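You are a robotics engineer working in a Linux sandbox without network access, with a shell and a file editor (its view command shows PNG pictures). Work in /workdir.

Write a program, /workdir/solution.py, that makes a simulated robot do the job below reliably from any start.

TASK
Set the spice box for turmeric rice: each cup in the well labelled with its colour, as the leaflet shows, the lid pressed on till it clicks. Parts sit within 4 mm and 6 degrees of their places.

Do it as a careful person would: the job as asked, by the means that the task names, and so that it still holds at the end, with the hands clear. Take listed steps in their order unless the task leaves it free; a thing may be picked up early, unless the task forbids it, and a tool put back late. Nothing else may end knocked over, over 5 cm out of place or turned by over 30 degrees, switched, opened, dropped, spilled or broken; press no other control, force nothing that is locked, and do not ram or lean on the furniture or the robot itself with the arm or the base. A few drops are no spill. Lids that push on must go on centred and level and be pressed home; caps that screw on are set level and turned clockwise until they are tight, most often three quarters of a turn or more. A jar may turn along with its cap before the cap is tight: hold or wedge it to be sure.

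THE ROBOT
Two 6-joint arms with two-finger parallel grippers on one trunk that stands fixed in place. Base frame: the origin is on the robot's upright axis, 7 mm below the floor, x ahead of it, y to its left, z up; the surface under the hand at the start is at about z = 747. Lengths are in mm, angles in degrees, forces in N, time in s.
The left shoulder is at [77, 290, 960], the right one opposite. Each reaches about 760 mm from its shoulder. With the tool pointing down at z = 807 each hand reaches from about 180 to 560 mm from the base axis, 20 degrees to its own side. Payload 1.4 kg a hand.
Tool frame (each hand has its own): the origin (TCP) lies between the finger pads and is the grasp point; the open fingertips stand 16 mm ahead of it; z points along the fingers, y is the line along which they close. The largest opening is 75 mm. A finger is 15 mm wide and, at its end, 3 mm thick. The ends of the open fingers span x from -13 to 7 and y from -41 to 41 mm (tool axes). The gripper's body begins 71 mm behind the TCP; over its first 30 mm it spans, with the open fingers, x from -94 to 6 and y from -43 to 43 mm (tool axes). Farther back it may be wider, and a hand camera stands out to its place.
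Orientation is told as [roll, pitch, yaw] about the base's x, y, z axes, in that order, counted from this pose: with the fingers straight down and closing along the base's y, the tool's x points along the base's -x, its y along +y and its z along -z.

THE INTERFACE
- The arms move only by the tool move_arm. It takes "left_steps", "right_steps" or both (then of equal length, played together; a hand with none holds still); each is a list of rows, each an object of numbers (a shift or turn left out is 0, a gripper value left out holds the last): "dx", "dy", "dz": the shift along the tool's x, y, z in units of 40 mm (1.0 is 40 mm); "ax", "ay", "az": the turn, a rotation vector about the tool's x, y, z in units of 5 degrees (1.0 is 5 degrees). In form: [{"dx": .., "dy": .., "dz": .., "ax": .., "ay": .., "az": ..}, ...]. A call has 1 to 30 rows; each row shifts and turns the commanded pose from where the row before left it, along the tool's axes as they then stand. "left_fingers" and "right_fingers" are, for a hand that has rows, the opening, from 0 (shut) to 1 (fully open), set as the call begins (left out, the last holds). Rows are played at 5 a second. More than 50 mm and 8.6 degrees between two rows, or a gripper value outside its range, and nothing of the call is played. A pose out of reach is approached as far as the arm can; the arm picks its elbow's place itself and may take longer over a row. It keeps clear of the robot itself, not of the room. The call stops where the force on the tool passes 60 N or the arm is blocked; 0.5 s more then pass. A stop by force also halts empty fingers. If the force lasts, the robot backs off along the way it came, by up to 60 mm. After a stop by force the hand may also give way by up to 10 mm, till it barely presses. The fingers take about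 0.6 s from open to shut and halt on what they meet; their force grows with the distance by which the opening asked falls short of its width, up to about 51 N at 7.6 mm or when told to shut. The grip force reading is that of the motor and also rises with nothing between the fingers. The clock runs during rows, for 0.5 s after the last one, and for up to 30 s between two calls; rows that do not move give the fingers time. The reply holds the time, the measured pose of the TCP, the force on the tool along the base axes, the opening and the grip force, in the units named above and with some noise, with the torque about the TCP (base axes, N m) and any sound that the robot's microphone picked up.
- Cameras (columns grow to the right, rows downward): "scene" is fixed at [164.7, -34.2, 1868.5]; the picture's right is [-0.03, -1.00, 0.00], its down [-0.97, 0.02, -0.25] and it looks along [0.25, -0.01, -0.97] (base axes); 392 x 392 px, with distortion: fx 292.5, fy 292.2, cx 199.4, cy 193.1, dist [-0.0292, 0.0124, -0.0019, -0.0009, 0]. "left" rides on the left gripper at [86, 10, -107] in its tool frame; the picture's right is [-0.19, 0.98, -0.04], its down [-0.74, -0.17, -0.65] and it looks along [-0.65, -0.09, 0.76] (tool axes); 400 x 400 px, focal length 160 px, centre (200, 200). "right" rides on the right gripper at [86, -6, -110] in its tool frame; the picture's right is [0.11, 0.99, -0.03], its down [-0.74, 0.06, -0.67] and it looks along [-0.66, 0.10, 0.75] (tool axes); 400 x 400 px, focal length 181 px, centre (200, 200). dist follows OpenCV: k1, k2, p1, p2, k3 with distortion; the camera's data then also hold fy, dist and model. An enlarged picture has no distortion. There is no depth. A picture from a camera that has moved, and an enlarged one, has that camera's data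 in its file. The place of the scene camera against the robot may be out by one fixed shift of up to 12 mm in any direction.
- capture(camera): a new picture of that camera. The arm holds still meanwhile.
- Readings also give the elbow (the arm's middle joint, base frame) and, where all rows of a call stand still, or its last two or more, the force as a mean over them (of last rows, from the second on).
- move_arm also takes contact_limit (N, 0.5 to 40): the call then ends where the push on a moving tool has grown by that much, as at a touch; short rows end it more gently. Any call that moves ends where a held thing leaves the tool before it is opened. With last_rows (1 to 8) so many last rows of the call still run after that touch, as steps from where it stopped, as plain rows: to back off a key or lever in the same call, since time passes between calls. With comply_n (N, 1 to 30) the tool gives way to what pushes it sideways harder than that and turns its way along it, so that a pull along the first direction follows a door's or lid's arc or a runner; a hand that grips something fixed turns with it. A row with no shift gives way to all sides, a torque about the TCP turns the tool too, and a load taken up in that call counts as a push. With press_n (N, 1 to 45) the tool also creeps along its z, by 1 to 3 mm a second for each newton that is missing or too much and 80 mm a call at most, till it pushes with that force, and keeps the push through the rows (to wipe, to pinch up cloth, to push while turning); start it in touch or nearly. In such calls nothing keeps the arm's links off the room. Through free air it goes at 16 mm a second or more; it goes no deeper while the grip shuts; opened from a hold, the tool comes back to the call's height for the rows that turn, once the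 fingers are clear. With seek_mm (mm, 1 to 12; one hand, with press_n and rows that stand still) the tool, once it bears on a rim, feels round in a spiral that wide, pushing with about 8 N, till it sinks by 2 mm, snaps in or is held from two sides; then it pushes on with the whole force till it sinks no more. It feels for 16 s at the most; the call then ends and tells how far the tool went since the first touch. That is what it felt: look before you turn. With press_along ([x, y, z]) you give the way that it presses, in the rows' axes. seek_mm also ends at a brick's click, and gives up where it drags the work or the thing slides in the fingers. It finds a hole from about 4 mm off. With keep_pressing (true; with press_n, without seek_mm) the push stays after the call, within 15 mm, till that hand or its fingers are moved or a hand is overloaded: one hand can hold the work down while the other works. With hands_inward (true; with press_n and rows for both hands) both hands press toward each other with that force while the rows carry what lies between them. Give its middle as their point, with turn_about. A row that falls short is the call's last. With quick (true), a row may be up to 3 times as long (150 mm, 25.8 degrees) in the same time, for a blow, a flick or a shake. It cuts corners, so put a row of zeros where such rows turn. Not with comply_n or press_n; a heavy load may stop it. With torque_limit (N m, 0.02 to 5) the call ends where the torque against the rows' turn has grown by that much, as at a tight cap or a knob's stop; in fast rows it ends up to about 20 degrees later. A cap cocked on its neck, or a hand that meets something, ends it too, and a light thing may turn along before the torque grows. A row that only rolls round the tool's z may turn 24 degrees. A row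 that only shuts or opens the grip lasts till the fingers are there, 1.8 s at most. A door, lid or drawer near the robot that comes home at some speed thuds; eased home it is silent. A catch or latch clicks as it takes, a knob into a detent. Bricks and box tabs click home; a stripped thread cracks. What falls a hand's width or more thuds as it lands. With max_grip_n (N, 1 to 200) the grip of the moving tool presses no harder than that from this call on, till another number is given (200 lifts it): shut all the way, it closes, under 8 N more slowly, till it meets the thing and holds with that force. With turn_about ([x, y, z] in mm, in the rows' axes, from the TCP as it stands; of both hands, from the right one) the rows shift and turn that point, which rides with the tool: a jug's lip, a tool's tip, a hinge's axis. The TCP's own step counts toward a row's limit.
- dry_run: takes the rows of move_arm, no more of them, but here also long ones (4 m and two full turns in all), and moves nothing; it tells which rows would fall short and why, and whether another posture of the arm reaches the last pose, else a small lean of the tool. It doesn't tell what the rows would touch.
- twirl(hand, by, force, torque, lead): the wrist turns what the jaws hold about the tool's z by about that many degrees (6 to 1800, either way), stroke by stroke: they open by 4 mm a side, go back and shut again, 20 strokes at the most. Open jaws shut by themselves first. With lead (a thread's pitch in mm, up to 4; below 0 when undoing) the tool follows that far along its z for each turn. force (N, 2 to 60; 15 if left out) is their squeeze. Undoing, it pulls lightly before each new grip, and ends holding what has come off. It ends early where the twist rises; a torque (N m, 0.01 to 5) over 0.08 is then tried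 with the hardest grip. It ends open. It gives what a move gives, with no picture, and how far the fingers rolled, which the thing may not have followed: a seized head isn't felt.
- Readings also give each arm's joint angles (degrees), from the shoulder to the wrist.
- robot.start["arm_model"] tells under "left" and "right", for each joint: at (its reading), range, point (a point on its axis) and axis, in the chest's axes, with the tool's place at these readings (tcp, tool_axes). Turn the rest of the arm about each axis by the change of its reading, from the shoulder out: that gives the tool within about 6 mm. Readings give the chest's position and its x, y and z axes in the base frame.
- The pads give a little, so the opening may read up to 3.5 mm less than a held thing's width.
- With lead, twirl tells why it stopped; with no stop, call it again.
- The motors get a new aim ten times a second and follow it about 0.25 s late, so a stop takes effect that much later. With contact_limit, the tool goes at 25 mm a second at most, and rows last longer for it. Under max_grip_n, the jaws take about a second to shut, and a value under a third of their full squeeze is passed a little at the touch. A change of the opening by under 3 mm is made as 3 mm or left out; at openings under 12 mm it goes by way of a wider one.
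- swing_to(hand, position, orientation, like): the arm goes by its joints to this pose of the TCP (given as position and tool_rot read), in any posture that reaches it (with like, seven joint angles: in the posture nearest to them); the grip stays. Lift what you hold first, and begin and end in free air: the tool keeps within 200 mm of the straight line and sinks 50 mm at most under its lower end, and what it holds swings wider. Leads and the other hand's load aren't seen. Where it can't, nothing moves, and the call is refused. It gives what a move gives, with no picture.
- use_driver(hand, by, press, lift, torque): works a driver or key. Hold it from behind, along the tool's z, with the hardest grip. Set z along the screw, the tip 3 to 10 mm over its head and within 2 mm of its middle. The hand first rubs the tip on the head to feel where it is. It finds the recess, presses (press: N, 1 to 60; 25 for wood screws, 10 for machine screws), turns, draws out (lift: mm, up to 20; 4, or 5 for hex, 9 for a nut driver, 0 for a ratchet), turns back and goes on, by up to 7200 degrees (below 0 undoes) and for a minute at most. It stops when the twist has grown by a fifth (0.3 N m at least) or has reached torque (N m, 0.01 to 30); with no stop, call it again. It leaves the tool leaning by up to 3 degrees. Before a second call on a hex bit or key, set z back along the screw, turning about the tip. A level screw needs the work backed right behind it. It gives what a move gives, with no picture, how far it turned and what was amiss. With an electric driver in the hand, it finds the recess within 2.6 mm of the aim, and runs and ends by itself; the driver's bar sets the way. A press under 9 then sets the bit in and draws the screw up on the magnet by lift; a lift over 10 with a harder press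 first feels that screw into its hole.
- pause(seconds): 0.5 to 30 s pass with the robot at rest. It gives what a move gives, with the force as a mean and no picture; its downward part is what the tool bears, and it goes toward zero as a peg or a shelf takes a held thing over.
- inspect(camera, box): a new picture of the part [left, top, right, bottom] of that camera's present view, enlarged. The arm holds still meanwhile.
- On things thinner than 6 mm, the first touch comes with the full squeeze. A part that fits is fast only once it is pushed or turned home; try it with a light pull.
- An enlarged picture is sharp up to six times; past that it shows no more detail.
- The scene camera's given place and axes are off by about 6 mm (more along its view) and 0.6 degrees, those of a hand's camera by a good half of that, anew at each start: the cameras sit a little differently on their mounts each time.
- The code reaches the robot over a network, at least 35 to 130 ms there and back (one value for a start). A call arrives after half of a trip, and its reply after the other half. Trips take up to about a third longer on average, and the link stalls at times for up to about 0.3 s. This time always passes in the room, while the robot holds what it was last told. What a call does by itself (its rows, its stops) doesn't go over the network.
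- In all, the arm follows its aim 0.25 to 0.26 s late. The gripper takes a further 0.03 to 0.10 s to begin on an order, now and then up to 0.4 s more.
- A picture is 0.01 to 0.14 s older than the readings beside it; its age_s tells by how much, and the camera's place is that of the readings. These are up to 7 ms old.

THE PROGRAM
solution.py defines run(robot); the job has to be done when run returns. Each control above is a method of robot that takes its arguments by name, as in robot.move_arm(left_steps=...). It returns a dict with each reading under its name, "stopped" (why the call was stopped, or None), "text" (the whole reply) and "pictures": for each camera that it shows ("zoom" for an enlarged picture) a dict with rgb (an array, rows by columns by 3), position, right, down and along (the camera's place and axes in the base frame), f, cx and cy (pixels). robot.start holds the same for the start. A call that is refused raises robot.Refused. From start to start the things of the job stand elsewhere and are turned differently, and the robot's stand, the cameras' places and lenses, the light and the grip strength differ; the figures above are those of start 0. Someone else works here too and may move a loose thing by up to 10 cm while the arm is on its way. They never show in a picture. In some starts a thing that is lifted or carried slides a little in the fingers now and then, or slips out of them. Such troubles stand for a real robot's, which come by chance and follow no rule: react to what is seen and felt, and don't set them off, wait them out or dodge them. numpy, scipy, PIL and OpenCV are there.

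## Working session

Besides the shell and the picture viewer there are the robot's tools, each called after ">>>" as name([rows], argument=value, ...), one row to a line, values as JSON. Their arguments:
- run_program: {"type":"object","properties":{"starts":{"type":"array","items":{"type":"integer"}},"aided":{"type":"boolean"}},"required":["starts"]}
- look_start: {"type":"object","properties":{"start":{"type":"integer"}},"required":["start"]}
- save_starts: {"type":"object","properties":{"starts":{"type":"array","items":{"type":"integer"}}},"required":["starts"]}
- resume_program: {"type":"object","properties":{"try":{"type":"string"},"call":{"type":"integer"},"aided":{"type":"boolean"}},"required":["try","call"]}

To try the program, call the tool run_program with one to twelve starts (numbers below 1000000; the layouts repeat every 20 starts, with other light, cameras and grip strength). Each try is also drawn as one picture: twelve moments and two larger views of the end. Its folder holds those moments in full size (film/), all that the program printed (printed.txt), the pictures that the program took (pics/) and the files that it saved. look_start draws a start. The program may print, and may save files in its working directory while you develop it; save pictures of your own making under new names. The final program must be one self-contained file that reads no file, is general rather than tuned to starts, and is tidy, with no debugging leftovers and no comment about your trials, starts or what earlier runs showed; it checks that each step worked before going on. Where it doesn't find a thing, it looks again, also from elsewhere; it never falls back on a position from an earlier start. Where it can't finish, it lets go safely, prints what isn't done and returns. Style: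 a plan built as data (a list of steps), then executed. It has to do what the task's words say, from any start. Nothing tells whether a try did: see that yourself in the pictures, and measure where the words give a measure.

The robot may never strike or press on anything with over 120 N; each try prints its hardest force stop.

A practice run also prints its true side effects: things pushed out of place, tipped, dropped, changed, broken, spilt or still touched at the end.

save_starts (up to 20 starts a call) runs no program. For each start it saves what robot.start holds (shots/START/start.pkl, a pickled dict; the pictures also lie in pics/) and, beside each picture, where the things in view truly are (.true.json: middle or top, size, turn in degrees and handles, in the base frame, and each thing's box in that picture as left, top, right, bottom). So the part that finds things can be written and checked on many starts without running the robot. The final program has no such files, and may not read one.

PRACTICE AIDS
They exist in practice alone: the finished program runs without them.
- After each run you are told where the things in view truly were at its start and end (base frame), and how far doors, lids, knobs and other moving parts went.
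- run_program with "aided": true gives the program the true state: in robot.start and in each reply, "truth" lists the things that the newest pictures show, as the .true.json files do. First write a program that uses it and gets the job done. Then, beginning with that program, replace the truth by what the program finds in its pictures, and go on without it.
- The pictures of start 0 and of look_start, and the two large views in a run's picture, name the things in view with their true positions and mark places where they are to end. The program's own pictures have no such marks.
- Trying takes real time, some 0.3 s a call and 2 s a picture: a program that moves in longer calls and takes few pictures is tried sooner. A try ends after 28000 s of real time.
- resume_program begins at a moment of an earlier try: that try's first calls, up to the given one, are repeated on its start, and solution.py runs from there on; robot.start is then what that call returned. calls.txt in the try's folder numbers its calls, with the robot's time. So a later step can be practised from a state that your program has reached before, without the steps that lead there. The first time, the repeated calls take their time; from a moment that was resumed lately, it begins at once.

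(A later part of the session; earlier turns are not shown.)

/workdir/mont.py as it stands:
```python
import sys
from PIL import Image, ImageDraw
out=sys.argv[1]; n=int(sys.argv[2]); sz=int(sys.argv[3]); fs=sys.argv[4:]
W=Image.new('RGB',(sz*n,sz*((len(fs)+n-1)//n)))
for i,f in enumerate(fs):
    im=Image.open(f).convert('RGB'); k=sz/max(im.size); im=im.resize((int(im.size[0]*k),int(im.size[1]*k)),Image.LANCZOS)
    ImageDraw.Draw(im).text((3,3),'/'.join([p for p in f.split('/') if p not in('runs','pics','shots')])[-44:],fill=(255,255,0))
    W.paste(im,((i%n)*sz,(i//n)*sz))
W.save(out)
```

```bash
cd /workdir; head -22 runs/007_start40/printed.txt | sed 's/ q \[.*//' ; ls runs/007_start40/pics | grep png | tr '\n' ' '; P=runs/007_start40/pics; python3 mont.py pics/m.png 4 480 $P/*zoom.png $(ls $P/*left.png | sed -n '2p;3p;4p;7p;10p;13p;15p')
```

```text
t 3.6 left cmd [482. 390. 894.] [  0 -15  10] err [-1.7  0.2  2.5] [ 0.1  0.3 -0.1] F [-3.8, -0.7, -0.8] w 75.0
t 5.0 left cmd [512. 390. 834.] [  0 -15  10] err [-2.8  2.5  0.8] [ 0.   0.3 -0.1] F [-8.0, -1.8, 0.0] w 75.0
t 7.3 left cmd [512. 390. 780.] [  0 -15  10] err [1.2 2.1 3.5] [ 0.1 -0.3 -0.1] F [-0.6, -1.1, 1.8] w 75.0
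t 8.7 left cmd [512. 390. 780.] [  0 -15  10] err [ 0.5 -0.2  2.6] [-0.5 -0.3 -0.1] F [-0.2, 1.1, 0.3] w 32.2
51.3
      spice box lid ([512.0, 391.0, 771.0], 0, 80.0, [747.0, 794.0]) ['time: 8.7']
t 12.2 left cmd [512. 390. 884.] [  0 -15  10] err [ -7.   -1.6 -17.8] [-0.5  2.5  0. ] F [-0.4, -0.5, -4.7] w 32.2
      spice box lid ([504.0, 390.0, 853.0], 2, 80.0, [825.0, 881.0]) ['time: 12.2']
t 17.1 left cmd [470. 100. 884.] [  0 -15 -20] err [ -5.4   4.7 -11.2] [0.1 1.8 0. ] F [-9.7, 5.9, -4.0] w 32.2
      spice box lid ([465.0, 107.0, 859.0], 2, 50.0, [831.0, 887.0]) ['time: 17.1']
t 20.5 right cmd [ 380. -100.  880.] [  0 -30  60] err [-0.8 -4.5  0.4] [ 0.1  0.5 -0.7] F [-4.1, -1.3, -0.5] w 75.0
t 21.6 left cmd [475.  93. 874.] [  0 -15 -20] err [ -6.7   5.5 -10.7] [0.1 2.  0. ] F [-1.9, 1.3, -3.9] w 32.2
      spice box lid ([469.0, 101.0, 850.0], 2, 51.0, [821.0, 878.0]) ['time: 21.6']
t 22.7 left cmd [476.  92. 866.] [  0 -15 -20] err [-4.2  4.2 -8.9] [0.  1.4 0. ] F [0.6, 0.1, -2.0] w 32.2
      spice box lid ([473.0, 99.0, 843.0], 2, 51.0, [815.0, 871.0]) ['time: 22.7']
t 23.8 left cmd [473.  93. 866.] [  0 -15 -20] err [ -6.    4.7 -14.6] [0.1 2.2 0. ] F [2.6, -1.8, -3.7] w 32.2
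      spice box lid ([468.0, 101.0, 837.0], 2, 51.0, [808.0, 866.0]) ['time: 23.8']
t 25.0 left cmd [473.  93. 856.] [  0 -15 -20] err [ -4.3   5.3 -10.1] [0.  1.6 0.2] F [7.0, -4.5, -2.4] w 32.2
      spice box lid ([469.0, 100.0, 832.0], 2, 51.0, [804.0, 860.0]) ['time: 25.0']
t 26.3 left cmd [473.  93. 846.] [  0 -15 -20] err [-4.8  3.5 -8.6] [0.  1.4 0. ] F [8.1, -3.3, -2.8] w 32.2
      spice box lid ([469.0, 100.0, 823.0], 2, 51.0, [795.0, 851.0]) ['time: 26.3']
t 27.5 left cmd [473.  93. 836.] [  0 -15 -20] err [-3.6  4.3 -1.5] [-0.1  1.2  0.2] F [-3.4, 1.7, 0.9] w 32.2
000_left.png 000_right.png 000_scene.png 002_left.png 005_left.png 006_zoom.png 008_left.png 009_zoom.png 011_left.png 012_zoom.png 015_left.png 017_left.png 020_right.png 021_zoom.png 023_left.png 025_left.png 027_left.png 029_left.png 032_left.png 034_left.png 035_right.png 036_zoom.png 038_left.png 041_left.png 043_left.png 046_left.png 047_right.png 048_zoom.png 051_left.png 
```

View /workdir/pics/m.png

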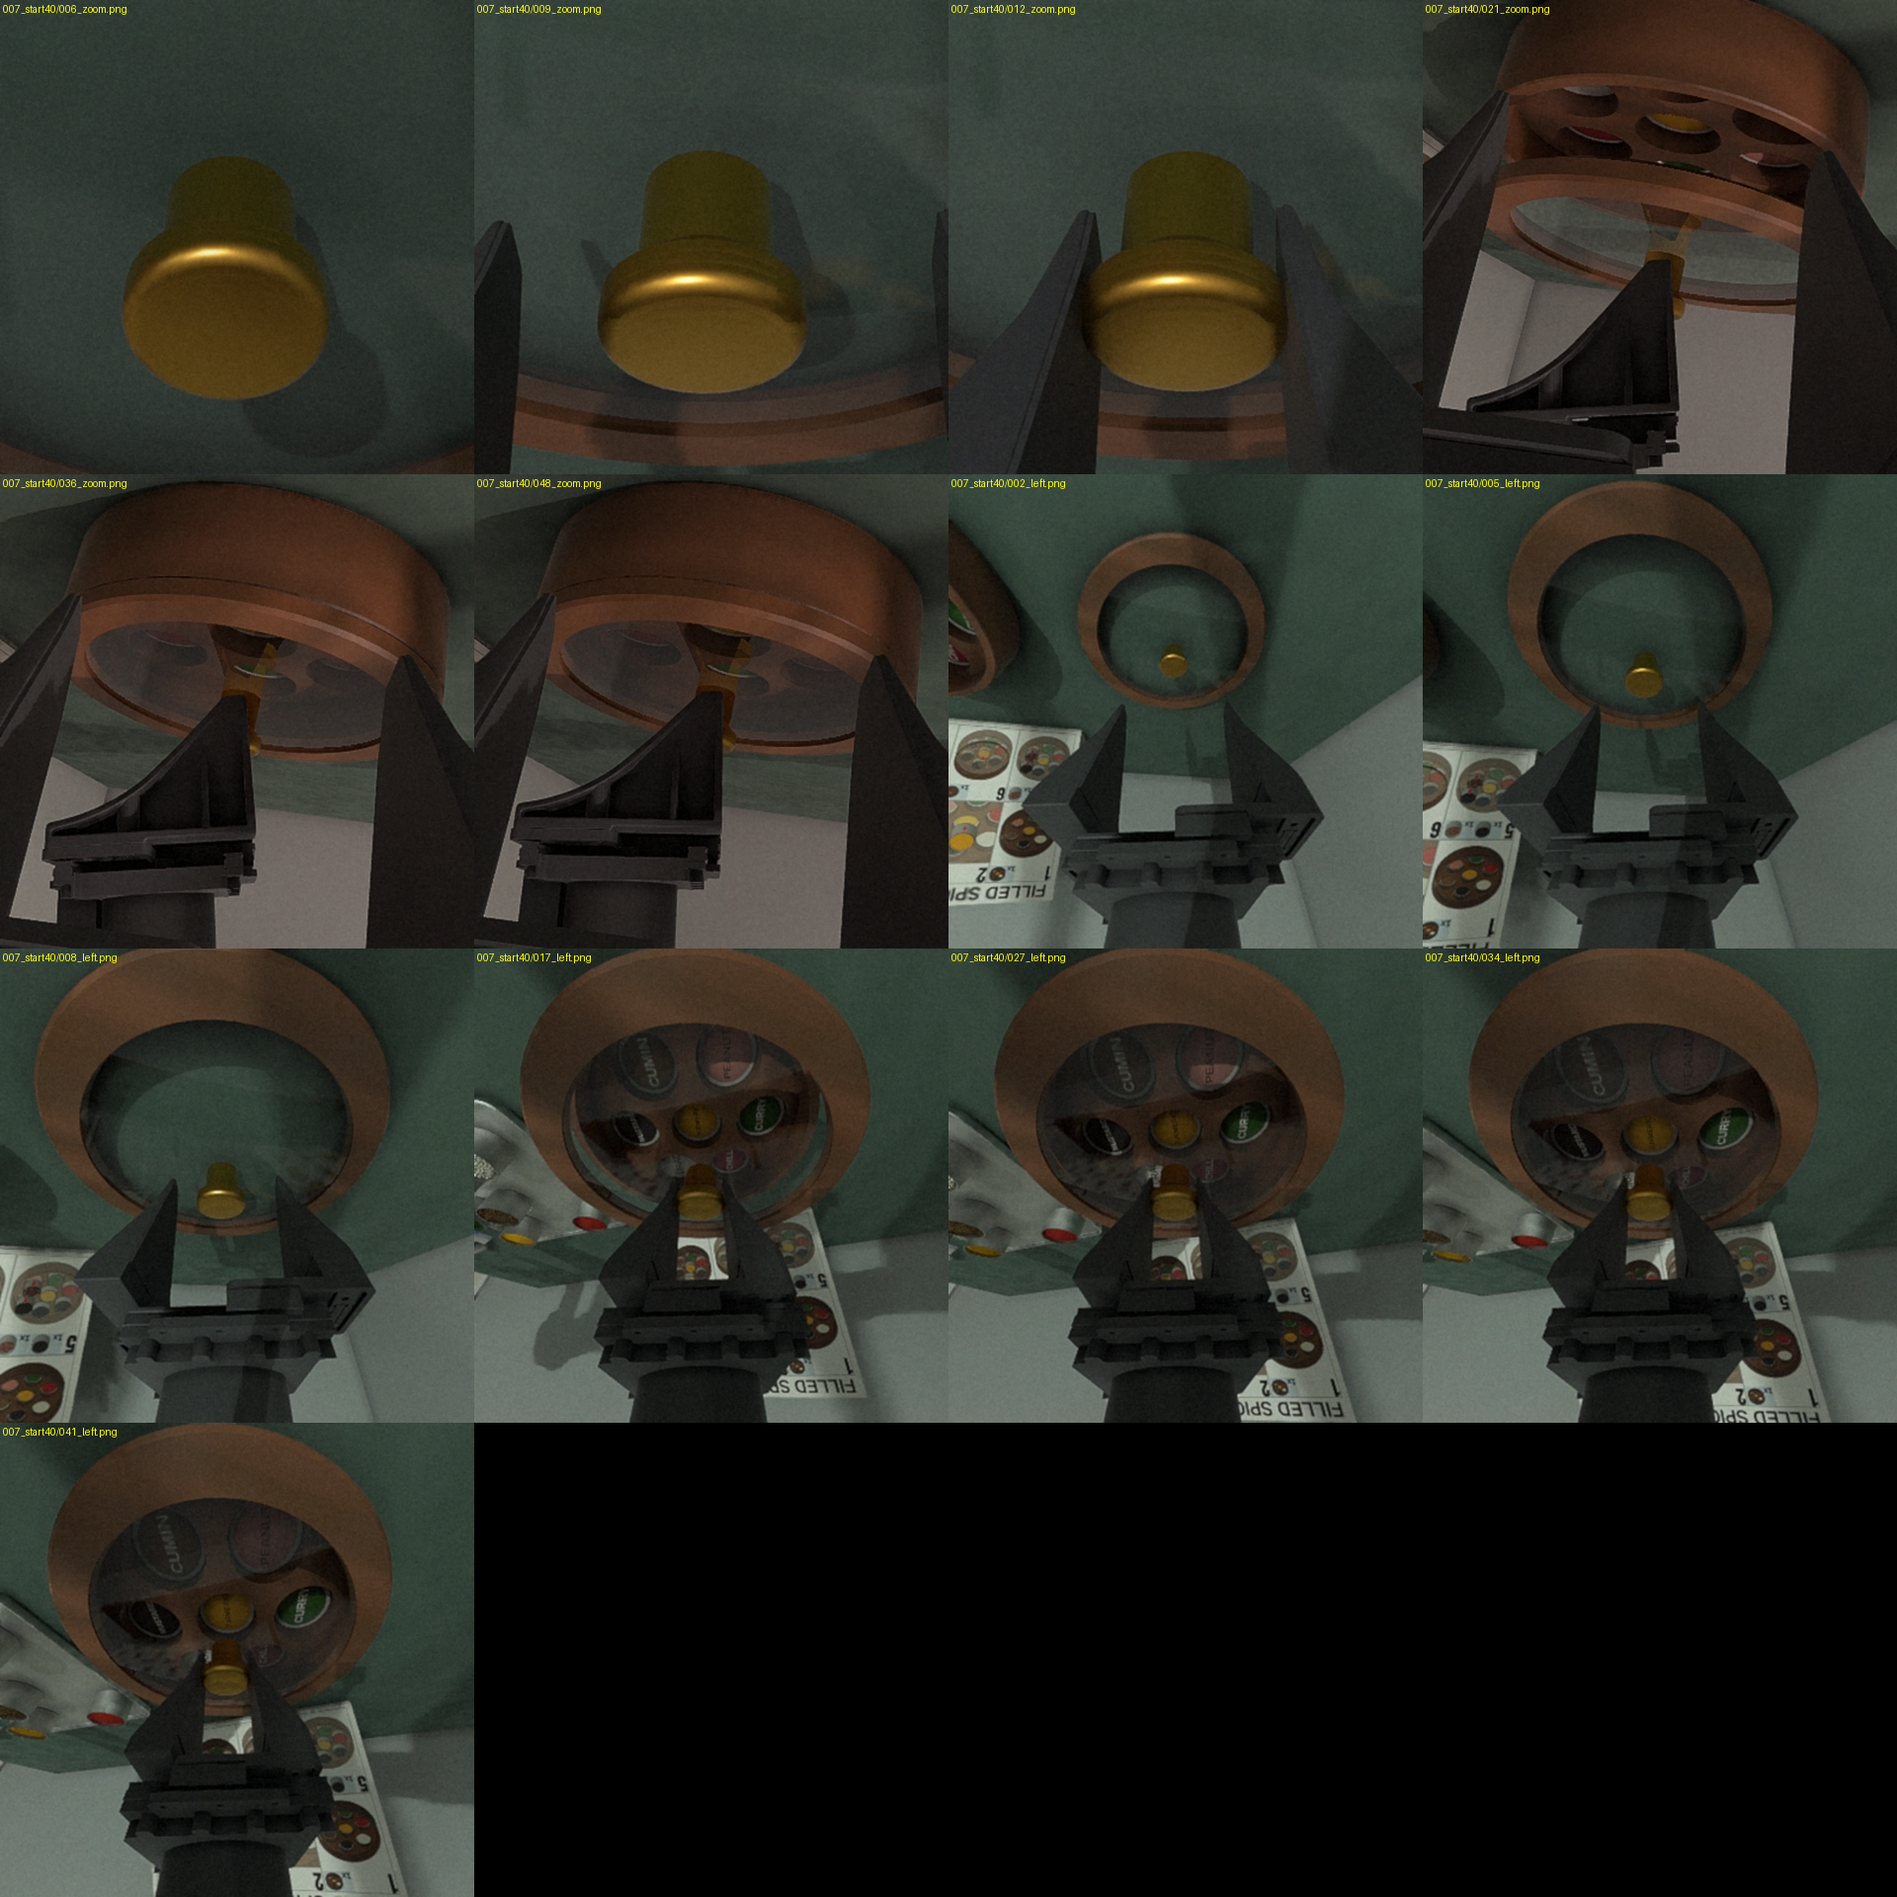

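```bash
mkdir -p /workdir/src; cd /workdir/src; cat > a_head.py <<'E'
"""Set the spice box: seven cups into their labelled wells, then the lid pressed on till it clicks.

The hand cameras do all the finding. Drawings of the parts are fitted to the edges in their
pictures, the box serves as a gauge for the arms' joint offsets, and every grasp and every
insertion is steered by where the parts are seen to be just then. Lengths are in mm.
"""
from collections import namedtuple

import cv2
import numpy as np
from scipy.optimize import least_squares, linear_sum_assignment
from scipy.spatial.transform import Rotation

# The leaflet's panels 2 to 5.
LEAFLET = (("turmeric",), ("urad dal", "mustard seed"), ("curry leaf", "chilli powder"),
           ("cumin", "peanut"))
SPICES = [spice for panel in LEAFLET for spice in panel]

# Colours against a neutral surface beside them: log(red/green), log(green/blue), log(brightness).
LABEL_COLOURS = {
    "turmeric": (0.3, 1.7, -0.1), "urad dal": (0.0, 0.1, 0.2), "mustard seed": (0.0, 0.0, -1.0),
    "curry leaf": (-0.7, 0.8, -0.6), "chilli powder": (1.4, 0.0, -0.6),
    "cumin": (0.3, 0.5, -0.5), "peanut": (0.45, 0.1, -0.1)}
SPICE_COLOURS = {
    "turmeric": (0.3, 1.9, 0.0), "urad dal": (0.0, 0.1, 0.0), "mustard seed": (0.1, 0.0, -1.6),
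    "curry leaf": (-0.8, 0.9, -0.9), "chilli powder": (1.5, 0.1, -0.5),
    "cumin": (0.35, 0.6, -0.9), "peanut": (0.65, 0.2, -0.5)}

# The parts' proportions, heights from each part's foot. Their common size is measured.
BOX_R, BOX_INNER_R, BOX_H, DECK_H, FLOOR_H = 103.0, 95.0, 50.0, 25.0, 12.0
WELL_R, WELL_PITCH, LABEL_R, LABEL_BORDER_R = 24.9, 63.6, 20.2, 23.8
CUP_R, CUP_INNER_R, CUP_H = 24.0, 22.9, 35.0
LID_R, LID_INNER_R, LIP_H, LID_H, KNOB_R, KNOB_H = 103.0, 85.0, 5.5, 13.5, 15.0, 43.5
WELLS = np.array([[WELL_PITCH * np.cos(a), WELL_PITCH * np.sin(a), FLOOR_H]
                  for a in np.radians(np.arange(0, 360, 60))] + [[0.0, 0.0, FLOOR_H]])

ROUGH_TABLE_Z = 745.0
UP = np.array([0.0, 0.0, 1.0])


class Trouble(Exception):
    """A step did not work out."""


# ---------------------------------------------------------------- poses (4 x 4 matrices)

def frame(position=(0, 0, 0), turn=(0, 0, 0)):
    """The pose at a position, turned by a rotation vector in radians."""
    pose = np.eye(4)
    pose[:3, :3] = Rotation.from_rotvec(turn).as_matrix()
    pose[:3, 3] = position
    return pose


def apply(pose, points):
    return np.asarray(points, float) @ pose[:3, :3].T + pose[:3, 3]


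def inverse(pose):
    return np.linalg.inv(pose)


def shifted(pose, shift):
    moved = pose.copy()
    moved[..., :3, 3] += shift
    return moved


def at_height(pose, z):
    moved = pose.copy()
    moved[..., 2, 3] = z
    return moved


def turn_between(first, second):
    """The rotation vector, in base axes, that turns the first pose into the second."""
    return Rotation.from_matrix(second[:3, :3] @ first[:3, :3].T).as_rotvec()


def lean_of(pose):
    """Degrees between a pose's z axis and the upright."""
    return np.degrees(np.arccos(np.clip(pose[2, 2], -1, 1)))


def length(vectors):
    return np.linalg.norm(vectors, axis=-1)


def unit(vectors):
    return vectors / np.maximum(length(vectors), 1e-9)[..., None]


def level(heading):
    """The level unit vector with this heading in radians."""
    return np.stack([np.cos(heading), np.sin(heading), np.zeros_like(heading)], axis=-1)


def wrapped(angle):
    return (angle + np.pi) % (2 * np.pi) - np.pi


def from_axes(position, x, z):
    pose = np.zeros(x.shape[:-1] + (4, 4))
    pose[..., :3, :3] = np.stack([x, np.cross(z, x), z], axis=-1)
    pose[..., :3, 3] = position
    pose[..., 3, 3] = 1
    return pose


def tool_pose(position, heading, tilt):
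    """Tool poses with level jaws and the fingers tilted from straight down toward a heading."""
    heading, tilt = np.broadcast_arrays(np.asarray(heading, float), np.asarray(tilt, float))
    ahead, sin, cos = level(heading), np.sin(tilt)[..., None], np.cos(tilt)[..., None]
    return from_axes(position, -cos * ahead - sin * UP, sin * ahead - cos * UP)


E
cat > b_see.py <<'E'
# ---------------------------------------------------------------- pictures

class View:
    """One picture of a hand camera, with the pose that the camera had."""

    def __init__(self, picture, camera, tool, opening):
        self.rgb = np.asarray(picture["rgb"], np.float32)
        self.size = self.rgb.shape[0]
        self.focal, self.centre = picture["f"], np.array([picture["cx"], picture["cy"]])
        self.camera, self.tool, self.eye = camera, tool, camera[:3, 3]
        self.log = np.log(cv2.GaussianBlur(self.rgb, (0, 0), 0.7) + 12)
        self.open = np.ones(self.rgb.shape[:2], np.float32)
        for corners in gripper_hulls(opening):
            pixels = np.clip(self.project(apply(tool, corners)), -2e4, 2e4).astype(np.int32)
            cv2.fillConvexPoly(self.open, cv2.convexHull(pixels), 0)

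    def local(self, points):
        local = (points - self.eye) @ self.camera[:3, :3]
        local[..., 2] = np.maximum(local[..., 2], 1.0)
        return local

    def project(self, points):
        local = self.local(points)
        return self.centre + self.focal * local[..., :2] / local[..., 2:]

    def shows(self, pixels):
        """Which pixels lie in the picture and off the hand's own gripper."""
        inside = ((pixels > 3) & (pixels < self.size - 3)).all(axis=-1)
        index = np.clip(pixels, 0, self.size - 1).astype(int)
        return inside & (self.open[index[..., 1], index[..., 0]] > 0)

    def colours(self, points, blur=1.0):
        """The colours at those of the points that are in the picture."""
        pixels = self.project(points)
        index = pixels[self.shows(pixels)].astype(int)
        return cv2.GaussianBlur(self.rgb, (0, 0), blur)[index[:, 1], index[:, 0]]


def gripper_hulls(opening):
    """Corners, in the tool frame, of convex pieces that cover the fingers and the body."""
    sections = [(19, -5, 5), (-7, -22, 11), (-45, -55, 25), (-75, -94, 34)]
    hulls = [[(x, y, z) for x in (8, -94) for y in (-55, 55) for z in (-60, -150)]]
    for side in (-1, 1):
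        for pair in zip(sections, sections[1:]):
            hulls.append([(x, side * (opening / 2 + y), z) for z, back, thickness in pair
                          for x in (8, back) for y in (-1, thickness)])
    return hulls


def sample(image, pixels):
    grid = (pixels - 0.5).astype(np.float32)
    return cv2.remap(image, grid[..., 0], grid[..., 1], cv2.INTER_CUBIC,
                     borderMode=cv2.BORDER_REPLICATE)


def tint(colour, neutral):
    """A colour against a neutral one, in the terms of LABEL_COLOURS and SPICE_COLOURS."""
    red, green, blue = (colour / neutral) + 0.03
    return np.log([red / green, green / blue, (red + green + blue) / 3])


def mismatch(seen, palette):
    """How far a tint is from each spice's colour."""
    return length((seen - np.array([palette[spice] for spice in SPICES])) * (1.0, 0.7, 0.45))


# ---------------------------------------------------------------- drawings of the parts
# An edge sample is a row: point, tangent, outward direction, and the weights of the log colour
# channels that rise outward across it (all zero: any change counts).

ANY, TO_PALE, TO_WOOD = np.zeros(3), np.array([0.0, 0.3, 0.7]), np.array([1.5, -1.5, 0.0])
Tube = namedtuple("Tube", "pose inner outer bottom top")


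def circle(centre, radius, count, rise=ANY):
    outward = level((np.arange(count) + 0.5) * 2 * np.pi / count)
    return np.hstack([centre + radius * outward, np.cross(UP, outward), outward,
                      np.tile(rise, (count, 1))])


def disc(centre, radius):
    return np.vstack([circle(centre, radius * k / 6, 8 * k)[:, :3] for k in range(1, 7)])


def facing(edges, eye):
    return ((eye - edges[:, :3]) * edges[:, 6:9]).sum(axis=1) > 0


def near_side(edges, eye):
    return edges[facing(edges, eye)]


def far_side(edges, eye):
    return edges[~facing(edges, eye)]


def hidden(points, eye, tubes):
    """Which points have one of the tubes between them and the eye."""
    blocked = np.zeros(len(points), bool)
    for tube in tubes:
        into = inverse(tube.pose)
        start = apply(into, points)
        ray = apply(into, eye) - start
        rise = np.where(np.abs(ray[:, 2]) < 1e-6, 1e-6, ray[:, 2])
        ends = np.clip([(tube.bottom - start[:, 2]) / rise, (tube.top - start[:, 2]) / rise], 0, 1)
        first, last = ends.min(axis=0), ends.max(axis=0)
        nearest = -(start[:, :2] * ray[:, :2]).sum(axis=1) / (length(ray[:, :2]) ** 2 + 1e-9)
        radii = np.array([length(start[:, :2] + t[:, None] * ray[:, :2])
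                          for t in (first, last, np.clip(nearest, first, last))])
        blocked |= (last > first) & (radii[2] < tube.outer) & (radii.max(axis=0) > tube.inner)
    return blocked


def well_wall(well):
    return Tube(frame(well), WELL_R - 0.8, 1e4, 1.0, DECK_H - FLOOR_H)


BOX_WALL = Tube(frame(), BOX_INNER_R - 1.5, BOX_R, 0.0, BOX_H)


def shell_outline(eye):
    """The edges of the box that look the same however it is turned."""
    return np.vstack([far_side(circle((BOX_H - 0.8) * UP, BOX_R, 160, -TO_WOOD), eye),
                      near_side(circle(3.5 * UP, BOX_R, 120, -TO_WOOD), eye),
                      circle(BOX_H * UP, BOX_INNER_R, 160)])


def wells_outline(eye, wells=WELLS):
    parts = [np.zeros((0, 12))]
    for well in wells:
        label = np.vstack([circle(well, LABEL_R, 32, TO_PALE),
                           circle(well, LABEL_BORDER_R, 32, -TO_PALE)])
        border = np.tile(label[32:, :3], (2, 1))
        parts += [label[~hidden(border, eye, [well_wall(well)])],
                  circle(well + (DECK_H - FLOOR_H) * UP, WELL_R, 48)]
    edges = np.vstack(parts)
    return edges[~hidden(edges[:, :3], eye, [BOX_WALL])]


def box_outline(eye):
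    return np.vstack([shell_outline(eye), wells_outline(eye)])


def rim_outline(eye, foot=np.zeros(3), count=72):
    top = foot + CUP_H * UP
    return np.vstack([circle(top, CUP_INNER_R, count, TO_PALE),
                      far_side(circle(top, CUP_R, count), eye)])


def cup_outline(eye):
    parts = [rim_outline(eye), near_side(circle(0.5 * UP, CUP_R, 72), eye)]
    spread = np.arccos(CUP_R / max(length(eye[:2]), CUP_R))
    for outward in level(np.arctan2(eye[1], eye[0]) + np.array([-spread, spread])):
        parts.append([np.r_[CUP_R * outward + z * UP, UP, outward, ANY]
                      for z in np.linspace(3, CUP_H - 3, 10)])
    return np.vstack(parts)


def lid_outline(eye):
    return np.vstack([far_side(circle((LID_H - 0.8) * UP, LID_R, 160, -TO_WOOD), eye),
                      near_side(circle(LIP_H * UP, LID_R, 160, -TO_WOOD), eye),
                      circle(LID_H * UP, LID_INNER_R, 160, np.array([0.8, 0.0, 0.0]))])


# ---------------------------------------------------------------- fitting a drawing to pictures

Fit = namedtuple("Fit", "pose support count")
Edges = namedtuple("Edges", "points pixels normals rises")


class Drawing:
    """A part's outline at a given size, with the tubes that may hide some of it."""

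    def __init__(self, outline, size, cover=()):
        self.outline, self.size, self.cover = outline, size, cover

    def edges(self, pose, view):
        """The edge samples that the view would show with the part at this pose."""
        rows = self.outline(apply(inverse(pose), view.eye) / self.size)
        points = apply(pose, rows[:, :3] * self.size)
        pixels = view.project(points)
        keep = view.shows(pixels) & ~hidden(points, view.eye, self.cover)
        rows, points, pixels = rows[keep], points[keep], pixels[keep]
        along, outward = (view.project(points + 0.1 * rows[:, k:k + 3] @ pose[:3, :3].T) - pixels
                          for k in (3, 6))
        normals = unit(along[:, ::-1] * (1, -1))
        normals *= np.where((normals * outward).sum(axis=1) < 0, -1, 1)[:, None]
        return Edges(points, pixels, normals, rows[:, 9:])

    def contrast(self, pose, view, shifts=np.zeros((1, 2)), blur=1.0):
        """The mean edge strength under the outline, for each shift of it in the picture."""
        edges = self.edges(pose, view)
        if len(edges.points) < 10:
            return np.zeros(len(shifts))
        image = cv2.GaussianBlur(view.log, (0, 0), blur)
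        pixels, across = edges.pixels[:, None] + shifts, blur * edges.normals[:, None]
        change = sample(image, pixels + across) - sample(image, pixels - across)
        return np.clip(strength(change, edges.rises), 0, 0.2).mean(axis=0)

    def slide(self, pose, view, reach):
        """The pose shifted across the line of sight, by up to reach, to where it fits best."""
        mm_per_pixel = max(view.local(pose[:3, 3])[2], 80) / view.focal
        step = max(1.0, reach / mm_per_pixel / 18)
        ticks = np.arange(-18, 19) * step
        shifts = np.stack(np.meshgrid(ticks, ticks), axis=-1).reshape(-1, 2)
        shifts = shifts[length(shifts) * mm_per_pixel <= reach]
        best = shifts[self.contrast(pose, view, shifts, max(1.0, 0.7 * step)).argmax()]
        return shifted(pose, view.camera[:3, :2] @ best * mm_per_pixel)

    def matches(self, pose, view, slack):
        """Rows of point, pixels per mm across its edge, offset of the edge found, weight, spread."""
        edges = self.edges(pose, view)
        if not len(edges.points):
            return np.zeros((0, 9))
        local = view.local(edges.points)
        spread = np.clip(slack * view.focal / local[:, 2], 0.9, 14)
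        ticks = np.arange(-2.5 * spread.max() - 1, 2.5 * spread.max() + 1.1, 0.5)
        line = edges.pixels[:, None] + edges.normals[:, None] * ticks[:, None]
        beside = (edges.normals[:, ::-1] * (1.2, -1.2))[:, None]
        profile = sum(sample(view.log, line + k * beside) for k in (-1, 0, 1)) / 3
        slope = strength(profile[:, 2:] - profile[:, :-2], edges.rises)
        before, here, after, ticks = slope[:, :-2], slope[:, 1:-1], slope[:, 2:], ticks[2:-2]
        merit = ((here > before) & (here >= after) & (here > 0.015)) * np.minimum(here, 0.15)
        merit *= np.exp(-0.5 * (ticks / spread[:, None]) ** 2)
        best = np.arange(len(merit)), merit.argmax(axis=1)
        bend = np.minimum(before[best] - 2 * here[best] + after[best], -1e-6)
        offset = ticks[best[1]] + np.clip(0.25 * (before[best] - after[best]) / bend, -0.5, 0.5)
        weight = np.clip(here[best] / 0.08, 0, 1) * (merit[best] > 0.002)
        sideways = -(edges.normals * local[:, :2]).sum(axis=1, keepdims=True) / local[:, 2:]
        gain = np.hstack([edges.normals, sideways]) * view.focal / local[:, 2:]
        return np.column_stack([edges.points, gain @ view.camera[:3, :3].T, offset, weight, spread])

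    def fit(self, guess, views, slack=3.0, trust_mm=15.0, trust_deg=3.0):
        """The pose near the guess that lays the outline on the edges of the pictures."""
        pose, found = guess, np.zeros((0, 9))
        prior = np.r_[np.ones(3) / trust_mm, np.ones(3) / np.radians(trust_deg)] ** 2
        for tolerance in np.r_[slack, np.geomspace(slack, 0.35, 8)]:
            found = np.vstack([self.matches(pose, view, tolerance) for view in views])
            if len(found) < 20:
                return Fit(guess, 0.0, 0)
            gain, (offset, weight, spread) = found[:, 3:6], found[:, 6:].T
            jacobian = np.hstack([gain, np.cross(found[:, :3] - pose[:3, 3], gain)])
            strayed = np.r_[pose[:3, 3] - guess[:3, 3], turn_between(guess, pose)]
            step = np.zeros(6)
            for _ in range(5):
                say = weight ** 2 / (spread ** 2 + 4 * (offset - jacobian @ step) ** 2)
                step = np.linalg.solve((jacobian.T * say) @ jacobian + np.diag(prior),
                                       jacobian.T @ (say * offset) - prior * strayed)
            pose = frame(pose[:3, 3] + step[:3], step[3:]) @ shifted(pose, -pose[:3, 3])
        on_edge = (np.abs(found[:, 6]) < 0.8 * found[:, 8]) * np.minimum(2 * found[:, 7], 1)
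        return Fit(pose, on_edge.mean(), len(found))


def strength(change, rises):
    signed = (change * rises[:, None]).sum(axis=-1)
    return np.where(rises.any(axis=1)[:, None], signed, 0.6 * length(change))


def best_of(fits):
    return max(fits, key=lambda fit: fit.support, default=Fit(None, 0.0, 0))


# ---------------------------------------------------------------- searching a picture

def table_grid(z, cell):
    """Points that cover the working area at one height."""
    x, y = np.meshgrid(np.arange(200, 860, cell), np.arange(-760, 760, cell), indexing="ij")
    return np.stack([x, y, np.full(x.shape, z)], axis=-1).astype(float)


def hues_from_above(view, grid):
    """Hue at each grid point less the table's, which is the prevailing green, and where it shows."""
    pixels = view.project(grid)
    shown = view.shows(pixels)
    log = np.log(np.maximum(sample(cv2.GaussianBlur(view.rgb, (0, 0), 1.2), pixels), 0) + 2)
    hue = log[..., :2] - log[..., 1:]
    if shown.sum() < 100:
        return hue, np.zeros_like(shown)
    greenest = hue[shown][hue[shown][:, 0] <= np.percentile(hue[shown][:, 0], 45)]
    return hue - np.median(greenest, axis=0), shown


def ring_kernel(inner, outer, cell):
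    """A kernel that averages over a ring, and each of its cells' angle."""
    ticks = np.arange(-int(outer / cell) - 1, int(outer / cell) + 2) * cell
    x, y = np.meshgrid(ticks, ticks, indexing="ij")
    ring = np.clip(np.minimum(np.hypot(x, y) - inner, outer - np.hypot(x, y)) / cell + 0.5, 0, 1)
    return (ring / ring.sum()).astype(np.float32), np.arctan2(y, x)


def correlate(image, kernel):
    return cv2.filter2D(image.astype(np.float32), -1, kernel.astype(np.float32),
                        borderType=cv2.BORDER_CONSTANT)


def peaks(score, grid, least, apart, most):
    """The best-scoring grid points, best first."""
    score, found = score.copy(), []
    while len(found) < most and score.max() > least:
        found.append(grid[np.unravel_index(score.argmax(), score.shape)])
        score[length(grid - found[-1]) < apart] = least
    return found


def wooden_rounds(view, z, hollow):
    """Likely middles of the lid (a wooden ring with table inside) or of the box (no table inside)."""
    grid = table_grid(z, 4)
    hue, shown = hues_from_above(view, grid)
    wood = np.clip((hue[..., 0] - 0.45) / 0.2, 0, 1) * shown
    table = (hue[..., 0] < 0.25) * shown

    def share(mask, inner, outer):
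        return correlate(mask, ring_kernel(inner, outer, 4)[0])

    score = np.max([share(wood, 85 * k, 103 * k) * share(table if hollow else wood, 25 * k, 78 * k)
                    * (1 - share(wood, 112 * k, 135 * k)) for k in (0.85, 0.95, 1.05, 1.15)], axis=0)
    return peaks(score, grid, 0.12, 110, 2)


def small_rounds(view, z, size):
    """Likely middles of cup rims: places ringed by edges that all face them."""
    cell = 1.25
    grid = table_grid(z, cell)
    pixels = view.project(grid)
    above = cv2.GaussianBlur(sample(view.log, pixels), (0, 0), 0.6)
    along_x, along_y = np.gradient(above, axis=(0, 1))
    weight = view.shows(pixels) / ((along_x ** 2 + along_y ** 2).sum(axis=-1) + 0.004)
    straight = (along_x ** 2 - along_y ** 2).sum(axis=-1) * weight
    slanted = 2 * (along_x * along_y).sum(axis=-1) * weight
    scores = []
    for radius in CUP_INNER_R * size * np.array([0.94, 1.0, 1.06]):
        ring, angle = ring_kernel(radius - 1.6, radius + 1.6, cell)
        scores.append(correlate(straight, ring * np.cos(2 * angle))
                      + correlate(slanted, ring * np.sin(2 * angle)))
    return peaks(np.max(scores, axis=0), grid, 0.33, 1.5 * CUP_R * size, 16)


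def bare_table(view, z, cell):
    """Which cells of the table's grid this view shows as bare table."""
    hue, shown = hues_from_above(view, table_grid(z, cell))
    return shown & (length(hue) < 0.15)


def fit_unknown_box(view, top_middle, size):
    """Fit the empty box from no more than a rough idea of where its top is."""
    shell, wells, whole = (Drawing(o, size) for o in (shell_outline, wells_outline, box_outline))
    fits = []
    for farther in (0.88, 0.96, 1.04, 1.13):
        guess = frame(view.eye + (top_middle - view.eye) * farther - BOX_H * size * UP)
        fits.append(shell.fit(shell.slide(guess, view, 45), [view], 8, 40, 5))
    pose = best_of(fits).pose
    turned = [pose @ frame(turn=angle * UP) for angle in np.radians(np.arange(0, 60, 2))]
    turned.sort(key=lambda guess: -wells.contrast(guess, view, blur=1.5)[0])
    return best_of(whole.fit(guess, [view], 4) for guess in turned[:3])


def label_tints(view, box, size):
    """The tint of each well's label against the labels' white borders."""
    eye = apply(inverse(box), view.eye) / size
    faces, borders = [], []
    for well in WELLS:
        for points, into in ((disc(well, LABEL_R - 2), faces),
                             (circle(well, LABEL_R + 1.8, 48)[:, :3], borders)):
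            points = points[~hidden(points, eye, [well_wall(well), BOX_WALL])]
            into.append(view.colours(apply(box, points * size), 0.5))
    if min(len(face) for face in faces) < 15:
        return None
    white = np.vstack(borders).mean(axis=0)
    return [tint(np.median(face, axis=0), white) for face in faces]


def spice_tint(view, cup, size, cover=()):
    """The tint of what is in a cup against the cup's steel."""
    eye = apply(inverse(cup), view.eye) / size
    filling = disc((CUP_H - 2) * UP, 0.7 * CUP_R)
    wall = apply(cup, size * np.vstack([near_side(circle(z * UP, CUP_R, 48), eye)[:, :3]
                                        for z in CUP_H - np.array([2, 5, 8, 11])]))
    rim = apply(cup, size * circle(CUP_H * UP, CUP_R - 0.5, 24)[:, :3])
    spice = view.colours(apply(cup, size * filling))
    steel = view.colours(np.vstack([wall[~hidden(wall, view.eye, cover)], rim]))
    if len(spice) < 40 or len(steel) < 10:
        return None
    return tint(spice.mean(axis=0), np.maximum(np.median(steel, axis=0), 1))


E
cat > c_arm.py <<'E'
# ---------------------------------------------------------------- the arms
# Joints, in radians: swing, shoulder (from upright), elbow (from straight), wrist pitch, wrist
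# yaw and roll.

SHOULDER_OUT, UPPER_ARM, FOREARM, WRIST, HAND, CRANK = 20.0, 264.0, 252.3, 74.0, 166.3, 44.0
JOINT_MIN = np.radians([-100, -80, 12, -70, -80, -115])
JOINT_MAX = np.radians([100, 112, 150, 99.5, 80, 115])
JOINT_FRICTION = np.radians([0.0, 0.0, 0.0, 0.0, 0.0, 0.0])
JOINT_STIFFNESS = np.array([80e3, 80e3, 80e3, 10e3, 10e3, 10e3])  # N mm per radian
FULL_OPENING = 75.0


def forward(joints):
    """The tool's pose, from the shoulder's axis, at these joint angles."""
    swing, shoulder, elbow, pitch, yaw, roll = joints
    out, side = level(swing), level(swing + np.pi / 2)
    upper, fore, wrist = (np.sin(a) * out + np.cos(a) * UP
                          for a in np.cumsum([shoulder, elbow, pitch]))
    z, normal = np.cos(yaw) * wrist + np.sin(yaw) * side, np.cross(side, wrist)
    x = np.cos(roll) * normal + np.sin(roll) * np.cross(z, normal)
    return from_axes(SHOULDER_OUT * out + UPPER_ARM * upper + FOREARM * fore + WRIST * wrist
                     + HAND * z + CRANK * x, x, z)


def backward(poses):
    """The joint angles for tool poses from the shoulder's axis; out of reach the elbow is straight."""
    x, z = poses[..., :3, 0], poses[..., :3, 2]
    hand = poses[..., :3, 3] - HAND * z - CRANK * x
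    swing = np.arctan2(hand[..., 1], hand[..., 0])
    out, side = level(swing), level(swing + np.pi / 2)
    yaw = np.arcsin(np.clip((z * side).sum(axis=-1), -1, 1))
    slope = np.arctan2((z * out).sum(axis=-1), z[..., 2]) % (2 * np.pi)
    normal = np.cos(slope)[..., None] * out - np.sin(slope)[..., None] * UP
    roll = np.arctan2((np.cross(normal, x) * z).sum(axis=-1), (normal * x).sum(axis=-1))
    ahead = length(hand[..., :2]) - WRIST * np.sin(slope) - SHOULDER_OUT
    above = hand[..., 2] - WRIST * np.cos(slope)
    elbow = np.arccos(np.clip((ahead ** 2 + above ** 2 - UPPER_ARM ** 2 - FOREARM ** 2)
                              / (2 * UPPER_ARM * FOREARM), -1, 1))
    shoulder = np.arctan2(ahead, above) - np.arctan2(FOREARM * np.sin(elbow),
                                                     UPPER_ARM + FOREARM * np.cos(elbow))
    return np.stack([swing, shoulder, elbow, slope - shoulder - elbow, yaw, roll], axis=-1)


def row_between(first, second):
    step = inverse(first) @ second
    values = np.r_[step[:3, 3] / 40, np.degrees(turn_between(np.eye(4), step)) / 5]
    return dict(zip(("dx", "dy", "dz", "ax", "ay", "az"), map(float, values)))


class Arm:
    """One arm with its camera. Poses are true ones: the readings with the joint offsets added."""

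    def __init__(self, robot, name):
        self.robot, self.name = robot, name
        axis = robot.start["arm_model"][name]["point"][0]
        self.base = np.array([axis[0], axis[1], 0.0]) + robot.start["chest position"]
        self.outward = np.sign(axis[1])
        self.offsets = np.zeros(6)      # true joint angles less those read
        self.mount_error = np.eye(4)    # true camera pose from the one given
        self.trim = np.zeros(6)         # what the aim needs on top of a goal to get there
        self.drift = np.zeros(6)        # the way each joint last went
        self.heard = ""
        self.read(robot.start)
        self.aim = self.motor_pose      # the commanded pose
        self.goal = self.joints         # the joint readings last asked for
        self.mount = inverse(self.motor_pose) @ given_pose(robot.start["pictures"][name])

    def read(self, reply):
        turn = Rotation.from_euler("xyz", reply[self.name + "_tool_rot"], degrees=True)
        self.motor_pose = frame(reply[self.name + "_position"], turn.as_rotvec()) @ frame(turn=(0, np.pi, 0))
        self.joints = backward(shifted(self.motor_pose, -self.base))
        self.opening = reply[self.name + "_width"]
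        self.force = np.array(reply[self.name + "_contact_force"])
        self.heard += " ".join(line for line in reply["text"].splitlines() if line.startswith("heard"))

    def pose_at(self, joints):
        return shifted(forward(joints + self.offsets), self.base)

    def joints_for(self, poses):
        return backward(shifted(poses, -self.base)) - self.offsets

    @property
    def pose(self):
        return self.pose_at(self.joints)

    @property
    def target(self):
        return self.pose_at(self.goal)

    def heading_to(self, point):
        return np.arctan2(point[1] - self.base[1], point[0] - self.base[0])

    def distance_to(self, points):
        return length(points[..., :2] - self.base[:2])

    def leeway(self, poses):
        """Degrees to the nearest joint limit at each pose; below zero it is out of reach."""
        joints = self.joints_for(poses)
        elbow = joints[..., 2] + self.offsets[2] - JOINT_MIN[2]
        return np.degrees(np.minimum(np.minimum(joints - JOINT_MIN, JOINT_MAX - joints).min(axis=-1), elbow))

    # -- moving

    def path(self, end, stride):
        """Joint readings along an arc round the shoulder, drawn in wherever it is out of reach."""
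        start = self.target
        first, last = self.heading_to(start[:3, 3]), self.heading_to(end[:3, 3])
        near, far = (frame(turn=-a * UP) @ shifted(pose, -self.base)
                     for a, pose in ((first, start), (last, end)))
        turn = turn_between(near, far)
        degrees = np.degrees(length(turn) + abs(last - first))
        count = int(np.ceil(max(length(end[:3, 3] - start[:3, 3]) / stride, degrees / 5, 1)))
        path = []
        for share in (1 - np.cos(np.pi * np.arange(1, count + 1) / count)) / 2:
            heading = first + share * (last - first)
            between = frame(near[:3, 3] + share * (far - near)[:3, 3], share * turn) @ shifted(near, -near[:3, 3])
            pose = frame(self.base, heading * UP) @ between
            options = shifted(np.tile(pose, (60, 1, 1)), -2.0 * np.arange(60)[:, None] * level(heading))
            within = self.joints_for(options[np.argmax(self.leeway(options) >= 0)])
            path.append(np.clip(within, JOINT_MIN, JOINT_MAX))
        return path

    def play(self, path, rest=1, opening=None, **options):
        """Send the arm through these joint readings; then it stands still for some rows."""
        rows = []
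        for joints in path:
            change = joints - self.goal
            self.drift = np.where(np.abs(change) > 2e-4, np.sign(change), self.drift)
            aim = shifted(forward(joints + self.trim + JOINT_FRICTION * self.drift), self.base)
            shift, turn = aim[:3, 3] - self.aim[:3, 3], turn_between(self.aim, aim)
            pieces = int(max(length(shift) / 48, np.degrees(length(turn)) / 8.3)) + 1
            for _ in range(pieces):
                after = frame(self.aim[:3, 3] + shift / pieces, turn / pieces) @ shifted(self.aim, -self.aim[:3, 3])
                rows.append(row_between(self.aim, after))
                self.aim = after
            self.goal = joints
        rows += [{"dx": 0.0}] * rest
        if opening is not None:
            options[self.name + "_fingers"] = float(np.clip(opening / FULL_OPENING, 0, 1))
        for first in range(0, len(rows), 30):
            reply = self.robot.move_arm(**{self.name + "_steps": rows[first:first + 30]}, **options)
            self.read(reply)
            if reply["stopped"] or "short" in reply["text"]:
                self.aim, self.goal, self.trim = self.motor_pose, self.joints, np.zeros(6)
                raise Trouble(f"the {self.name} arm was stopped: {reply['stopped'] or 'out of reach'}")

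    def move(self, pose, stride=28.0, rest=1, opening=None):
        self.play(self.path(pose, stride), rest, opening)

    def learn(self, gain=0.8):
        """Take up what the soft joints have left undone of the last move. For free air only."""
        self.trim = np.clip(self.trim + gain * (self.goal - self.joints), -0.06, 0.06)

    def settle(self, pose, within=1.0, stride=15.0, tries=5):
        """Move to a pose in free air and correct until the readings are there."""
        for _ in range(tries):
            self.move(pose, stride)
            if length((self.pose - pose)[:3, 3] * (1, 1, 0.4)) < within:
                return
            self.learn()

    def rise_to(self, z, stride=15.0):
        if self.target[2, 3] < z - 1:
            self.move(at_height(self.target, z), stride, rest=0)

    def travel(self, pose, safe_z, opening=None):
        """Go up to a safe height, over, and down to the pose."""
        self.rise_to(safe_z)
        self.move(at_height(pose, max(pose[2, 3], safe_z)), opening=opening)
        if pose[2, 3] < safe_z:
            self.move(pose, 15.0)

    def park(self, safe_z):
        heading = self.outward * np.radians(25)
        home = tool_pose(self.base + 240 * level(heading) + 20 * UP, heading, np.radians(5))
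        if length((self.target - home)[:3, 3]) > 5:
            self.travel(home, safe_z)

    def open_to(self, opening):
        self.play([], 3, opening)

    def shut(self, newtons):
        self.play([], 2, 0.0, max_grip_n=newtons)

    # -- looking

    def look(self, point=None, radius=None):
        """A picture of this hand's camera: all of its view, or enlarged round a ball."""
        whole = self.robot.start["pictures"][self.name]
        size = whole["rgb"].shape[0]
        half = size / 2
        if point is not None:
            camera = self.pose @ self.mount @ self.mount_error
            local = apply(inverse(camera), point)
            ring = np.cross(unit(local), level(np.linspace(0, 2 * np.pi, 16)))
            ring = local + radius * unit(ring)
            pixels = (whole["cx"], whole["cy"]) + whole["f"] * ring[:, :2] / np.maximum(ring[:, 2:], 1)
            low, high = np.clip([pixels.min(axis=0), pixels.max(axis=0)], 0, size)
            half = int(max((high - low).max() / 2, size / 11))
        if half > 0.45 * size:
            picture = self.robot.capture(camera=self.name)["pictures"][self.name]
        else:
            column, row = (int(v) for v in np.clip((low + high) / 2, half, size - half))
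            box = [column - half, row - half, column + half, row + half]
            picture = self.robot.inspect(camera=self.name, box=box)["pictures"]["zoom"]
        self.joints = backward(shifted(given_pose(picture) @ inverse(self.mount), -self.base))
        return View(picture, self.pose @ self.mount @ self.mount_error, self.pose, self.opening)

    def viewpoint(self, point, distance, slant, turn, safe_z):
        """The reachable pose nearest to a wished view of a point: from that far, slanted that many
        degrees from overhead, and from that many degrees round it."""
        far, slants, turns = np.meshgrid(distance + np.arange(0, 260, 20), np.arange(15, 63, 3),
                                         turn * np.linspace(0, 1, 6))
        headings = self.heading_to(point) + np.radians(turns)
        sight = tool_pose(point, headings, np.radians(slants))[..., :3, 2]
        poses = tool_pose(point - far[..., None] * sight, headings, np.radians(slants - 16))
        poses = shifted(poses, -poses[..., :3, :3] @ self.mount[:3, 3])
        usable = (self.leeway(poses) > 8) & (poses[..., 2, 3] >= safe_z) & (poses[..., 0, 3] > 270)
        cost = np.abs(slants - slant) + 0.4 * np.abs(turns - turn) + 0.2 * (far - distance) + 1e3 * ~usable
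        if not usable.any():
            raise Trouble(f"the {self.name} hand can't get a view of {point.round()}")
        return poses[np.unravel_index(cost.argmin(), cost.shape)]


def given_pose(picture):
    axes = np.column_stack([picture["right"], picture["down"], picture["along"]])
    return frame(picture["position"], Rotation.from_matrix(axes).as_rotvec())


Sighting = namedtuple("Sighting", "arm joints box size")  # box: its pose from the camera at that size


def calibrate(arms, sightings, box, size, size_spread):
    """Find the joint offsets and camera mounts under which all sightings show one level box.

    Sets them in the arms; returns the box's pose, the parts' size and the worst misfit in mm.
    """
    spread = np.r_[np.radians([1, 1, 1, 3, 3, 3]), 2.0, 2.0, 2.5, np.radians([0.3, 0.3, 0.3])]
    heading = np.arctan2(box[1, 0], box[0, 0])

    def unpack(values):
        for arm, own in zip(arms, values[5:].reshape(len(arms), 12) * spread):
            arm.offsets, arm.mount_error = own[:6], frame(own[6:9], own[9:])
        return (frame(box[:3, 3] + values[:3], (heading + np.radians(values[3])) * UP),
                size * (1 + size_spread * values[4]))

    def misfits(values):
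        pose, true_size = unpack(values)
        rows = []
        for arm, joints, seen, assumed in sightings:
            seen = shifted(seen, seen[:3, 3] * (true_size / assumed - 1))
            seen = arm.pose_at(joints) @ arm.mount @ arm.mount_error @ seen
            rows.append(np.r_[(seen - pose)[:3, 3], 4 * np.degrees(turn_between(pose, seen))])
        return np.array(rows)

    values = least_squares(lambda v: np.r_[misfits(v).ravel() / 0.8, v[4:]], np.zeros(5 + 12 * len(arms))).x
    return *unpack(values), np.abs(misfits(values)).max()


E
cd ../dev; cat > ../build.sh <<'E'
#!/bin/bash
# build.sh [extra files appended]
cd /workdir; cat src/[a-z]_*.py "$@" > solution.py; cp solution.py dev/sol.py; python3 -m py_compile solution.py
E
chmod +x ../build.sh; ../build.sh; cat > t1.py <<'E'
from sol import *
import sol,pickle,time
class FakeRobot:
    def __init__(s,start): s.start=start
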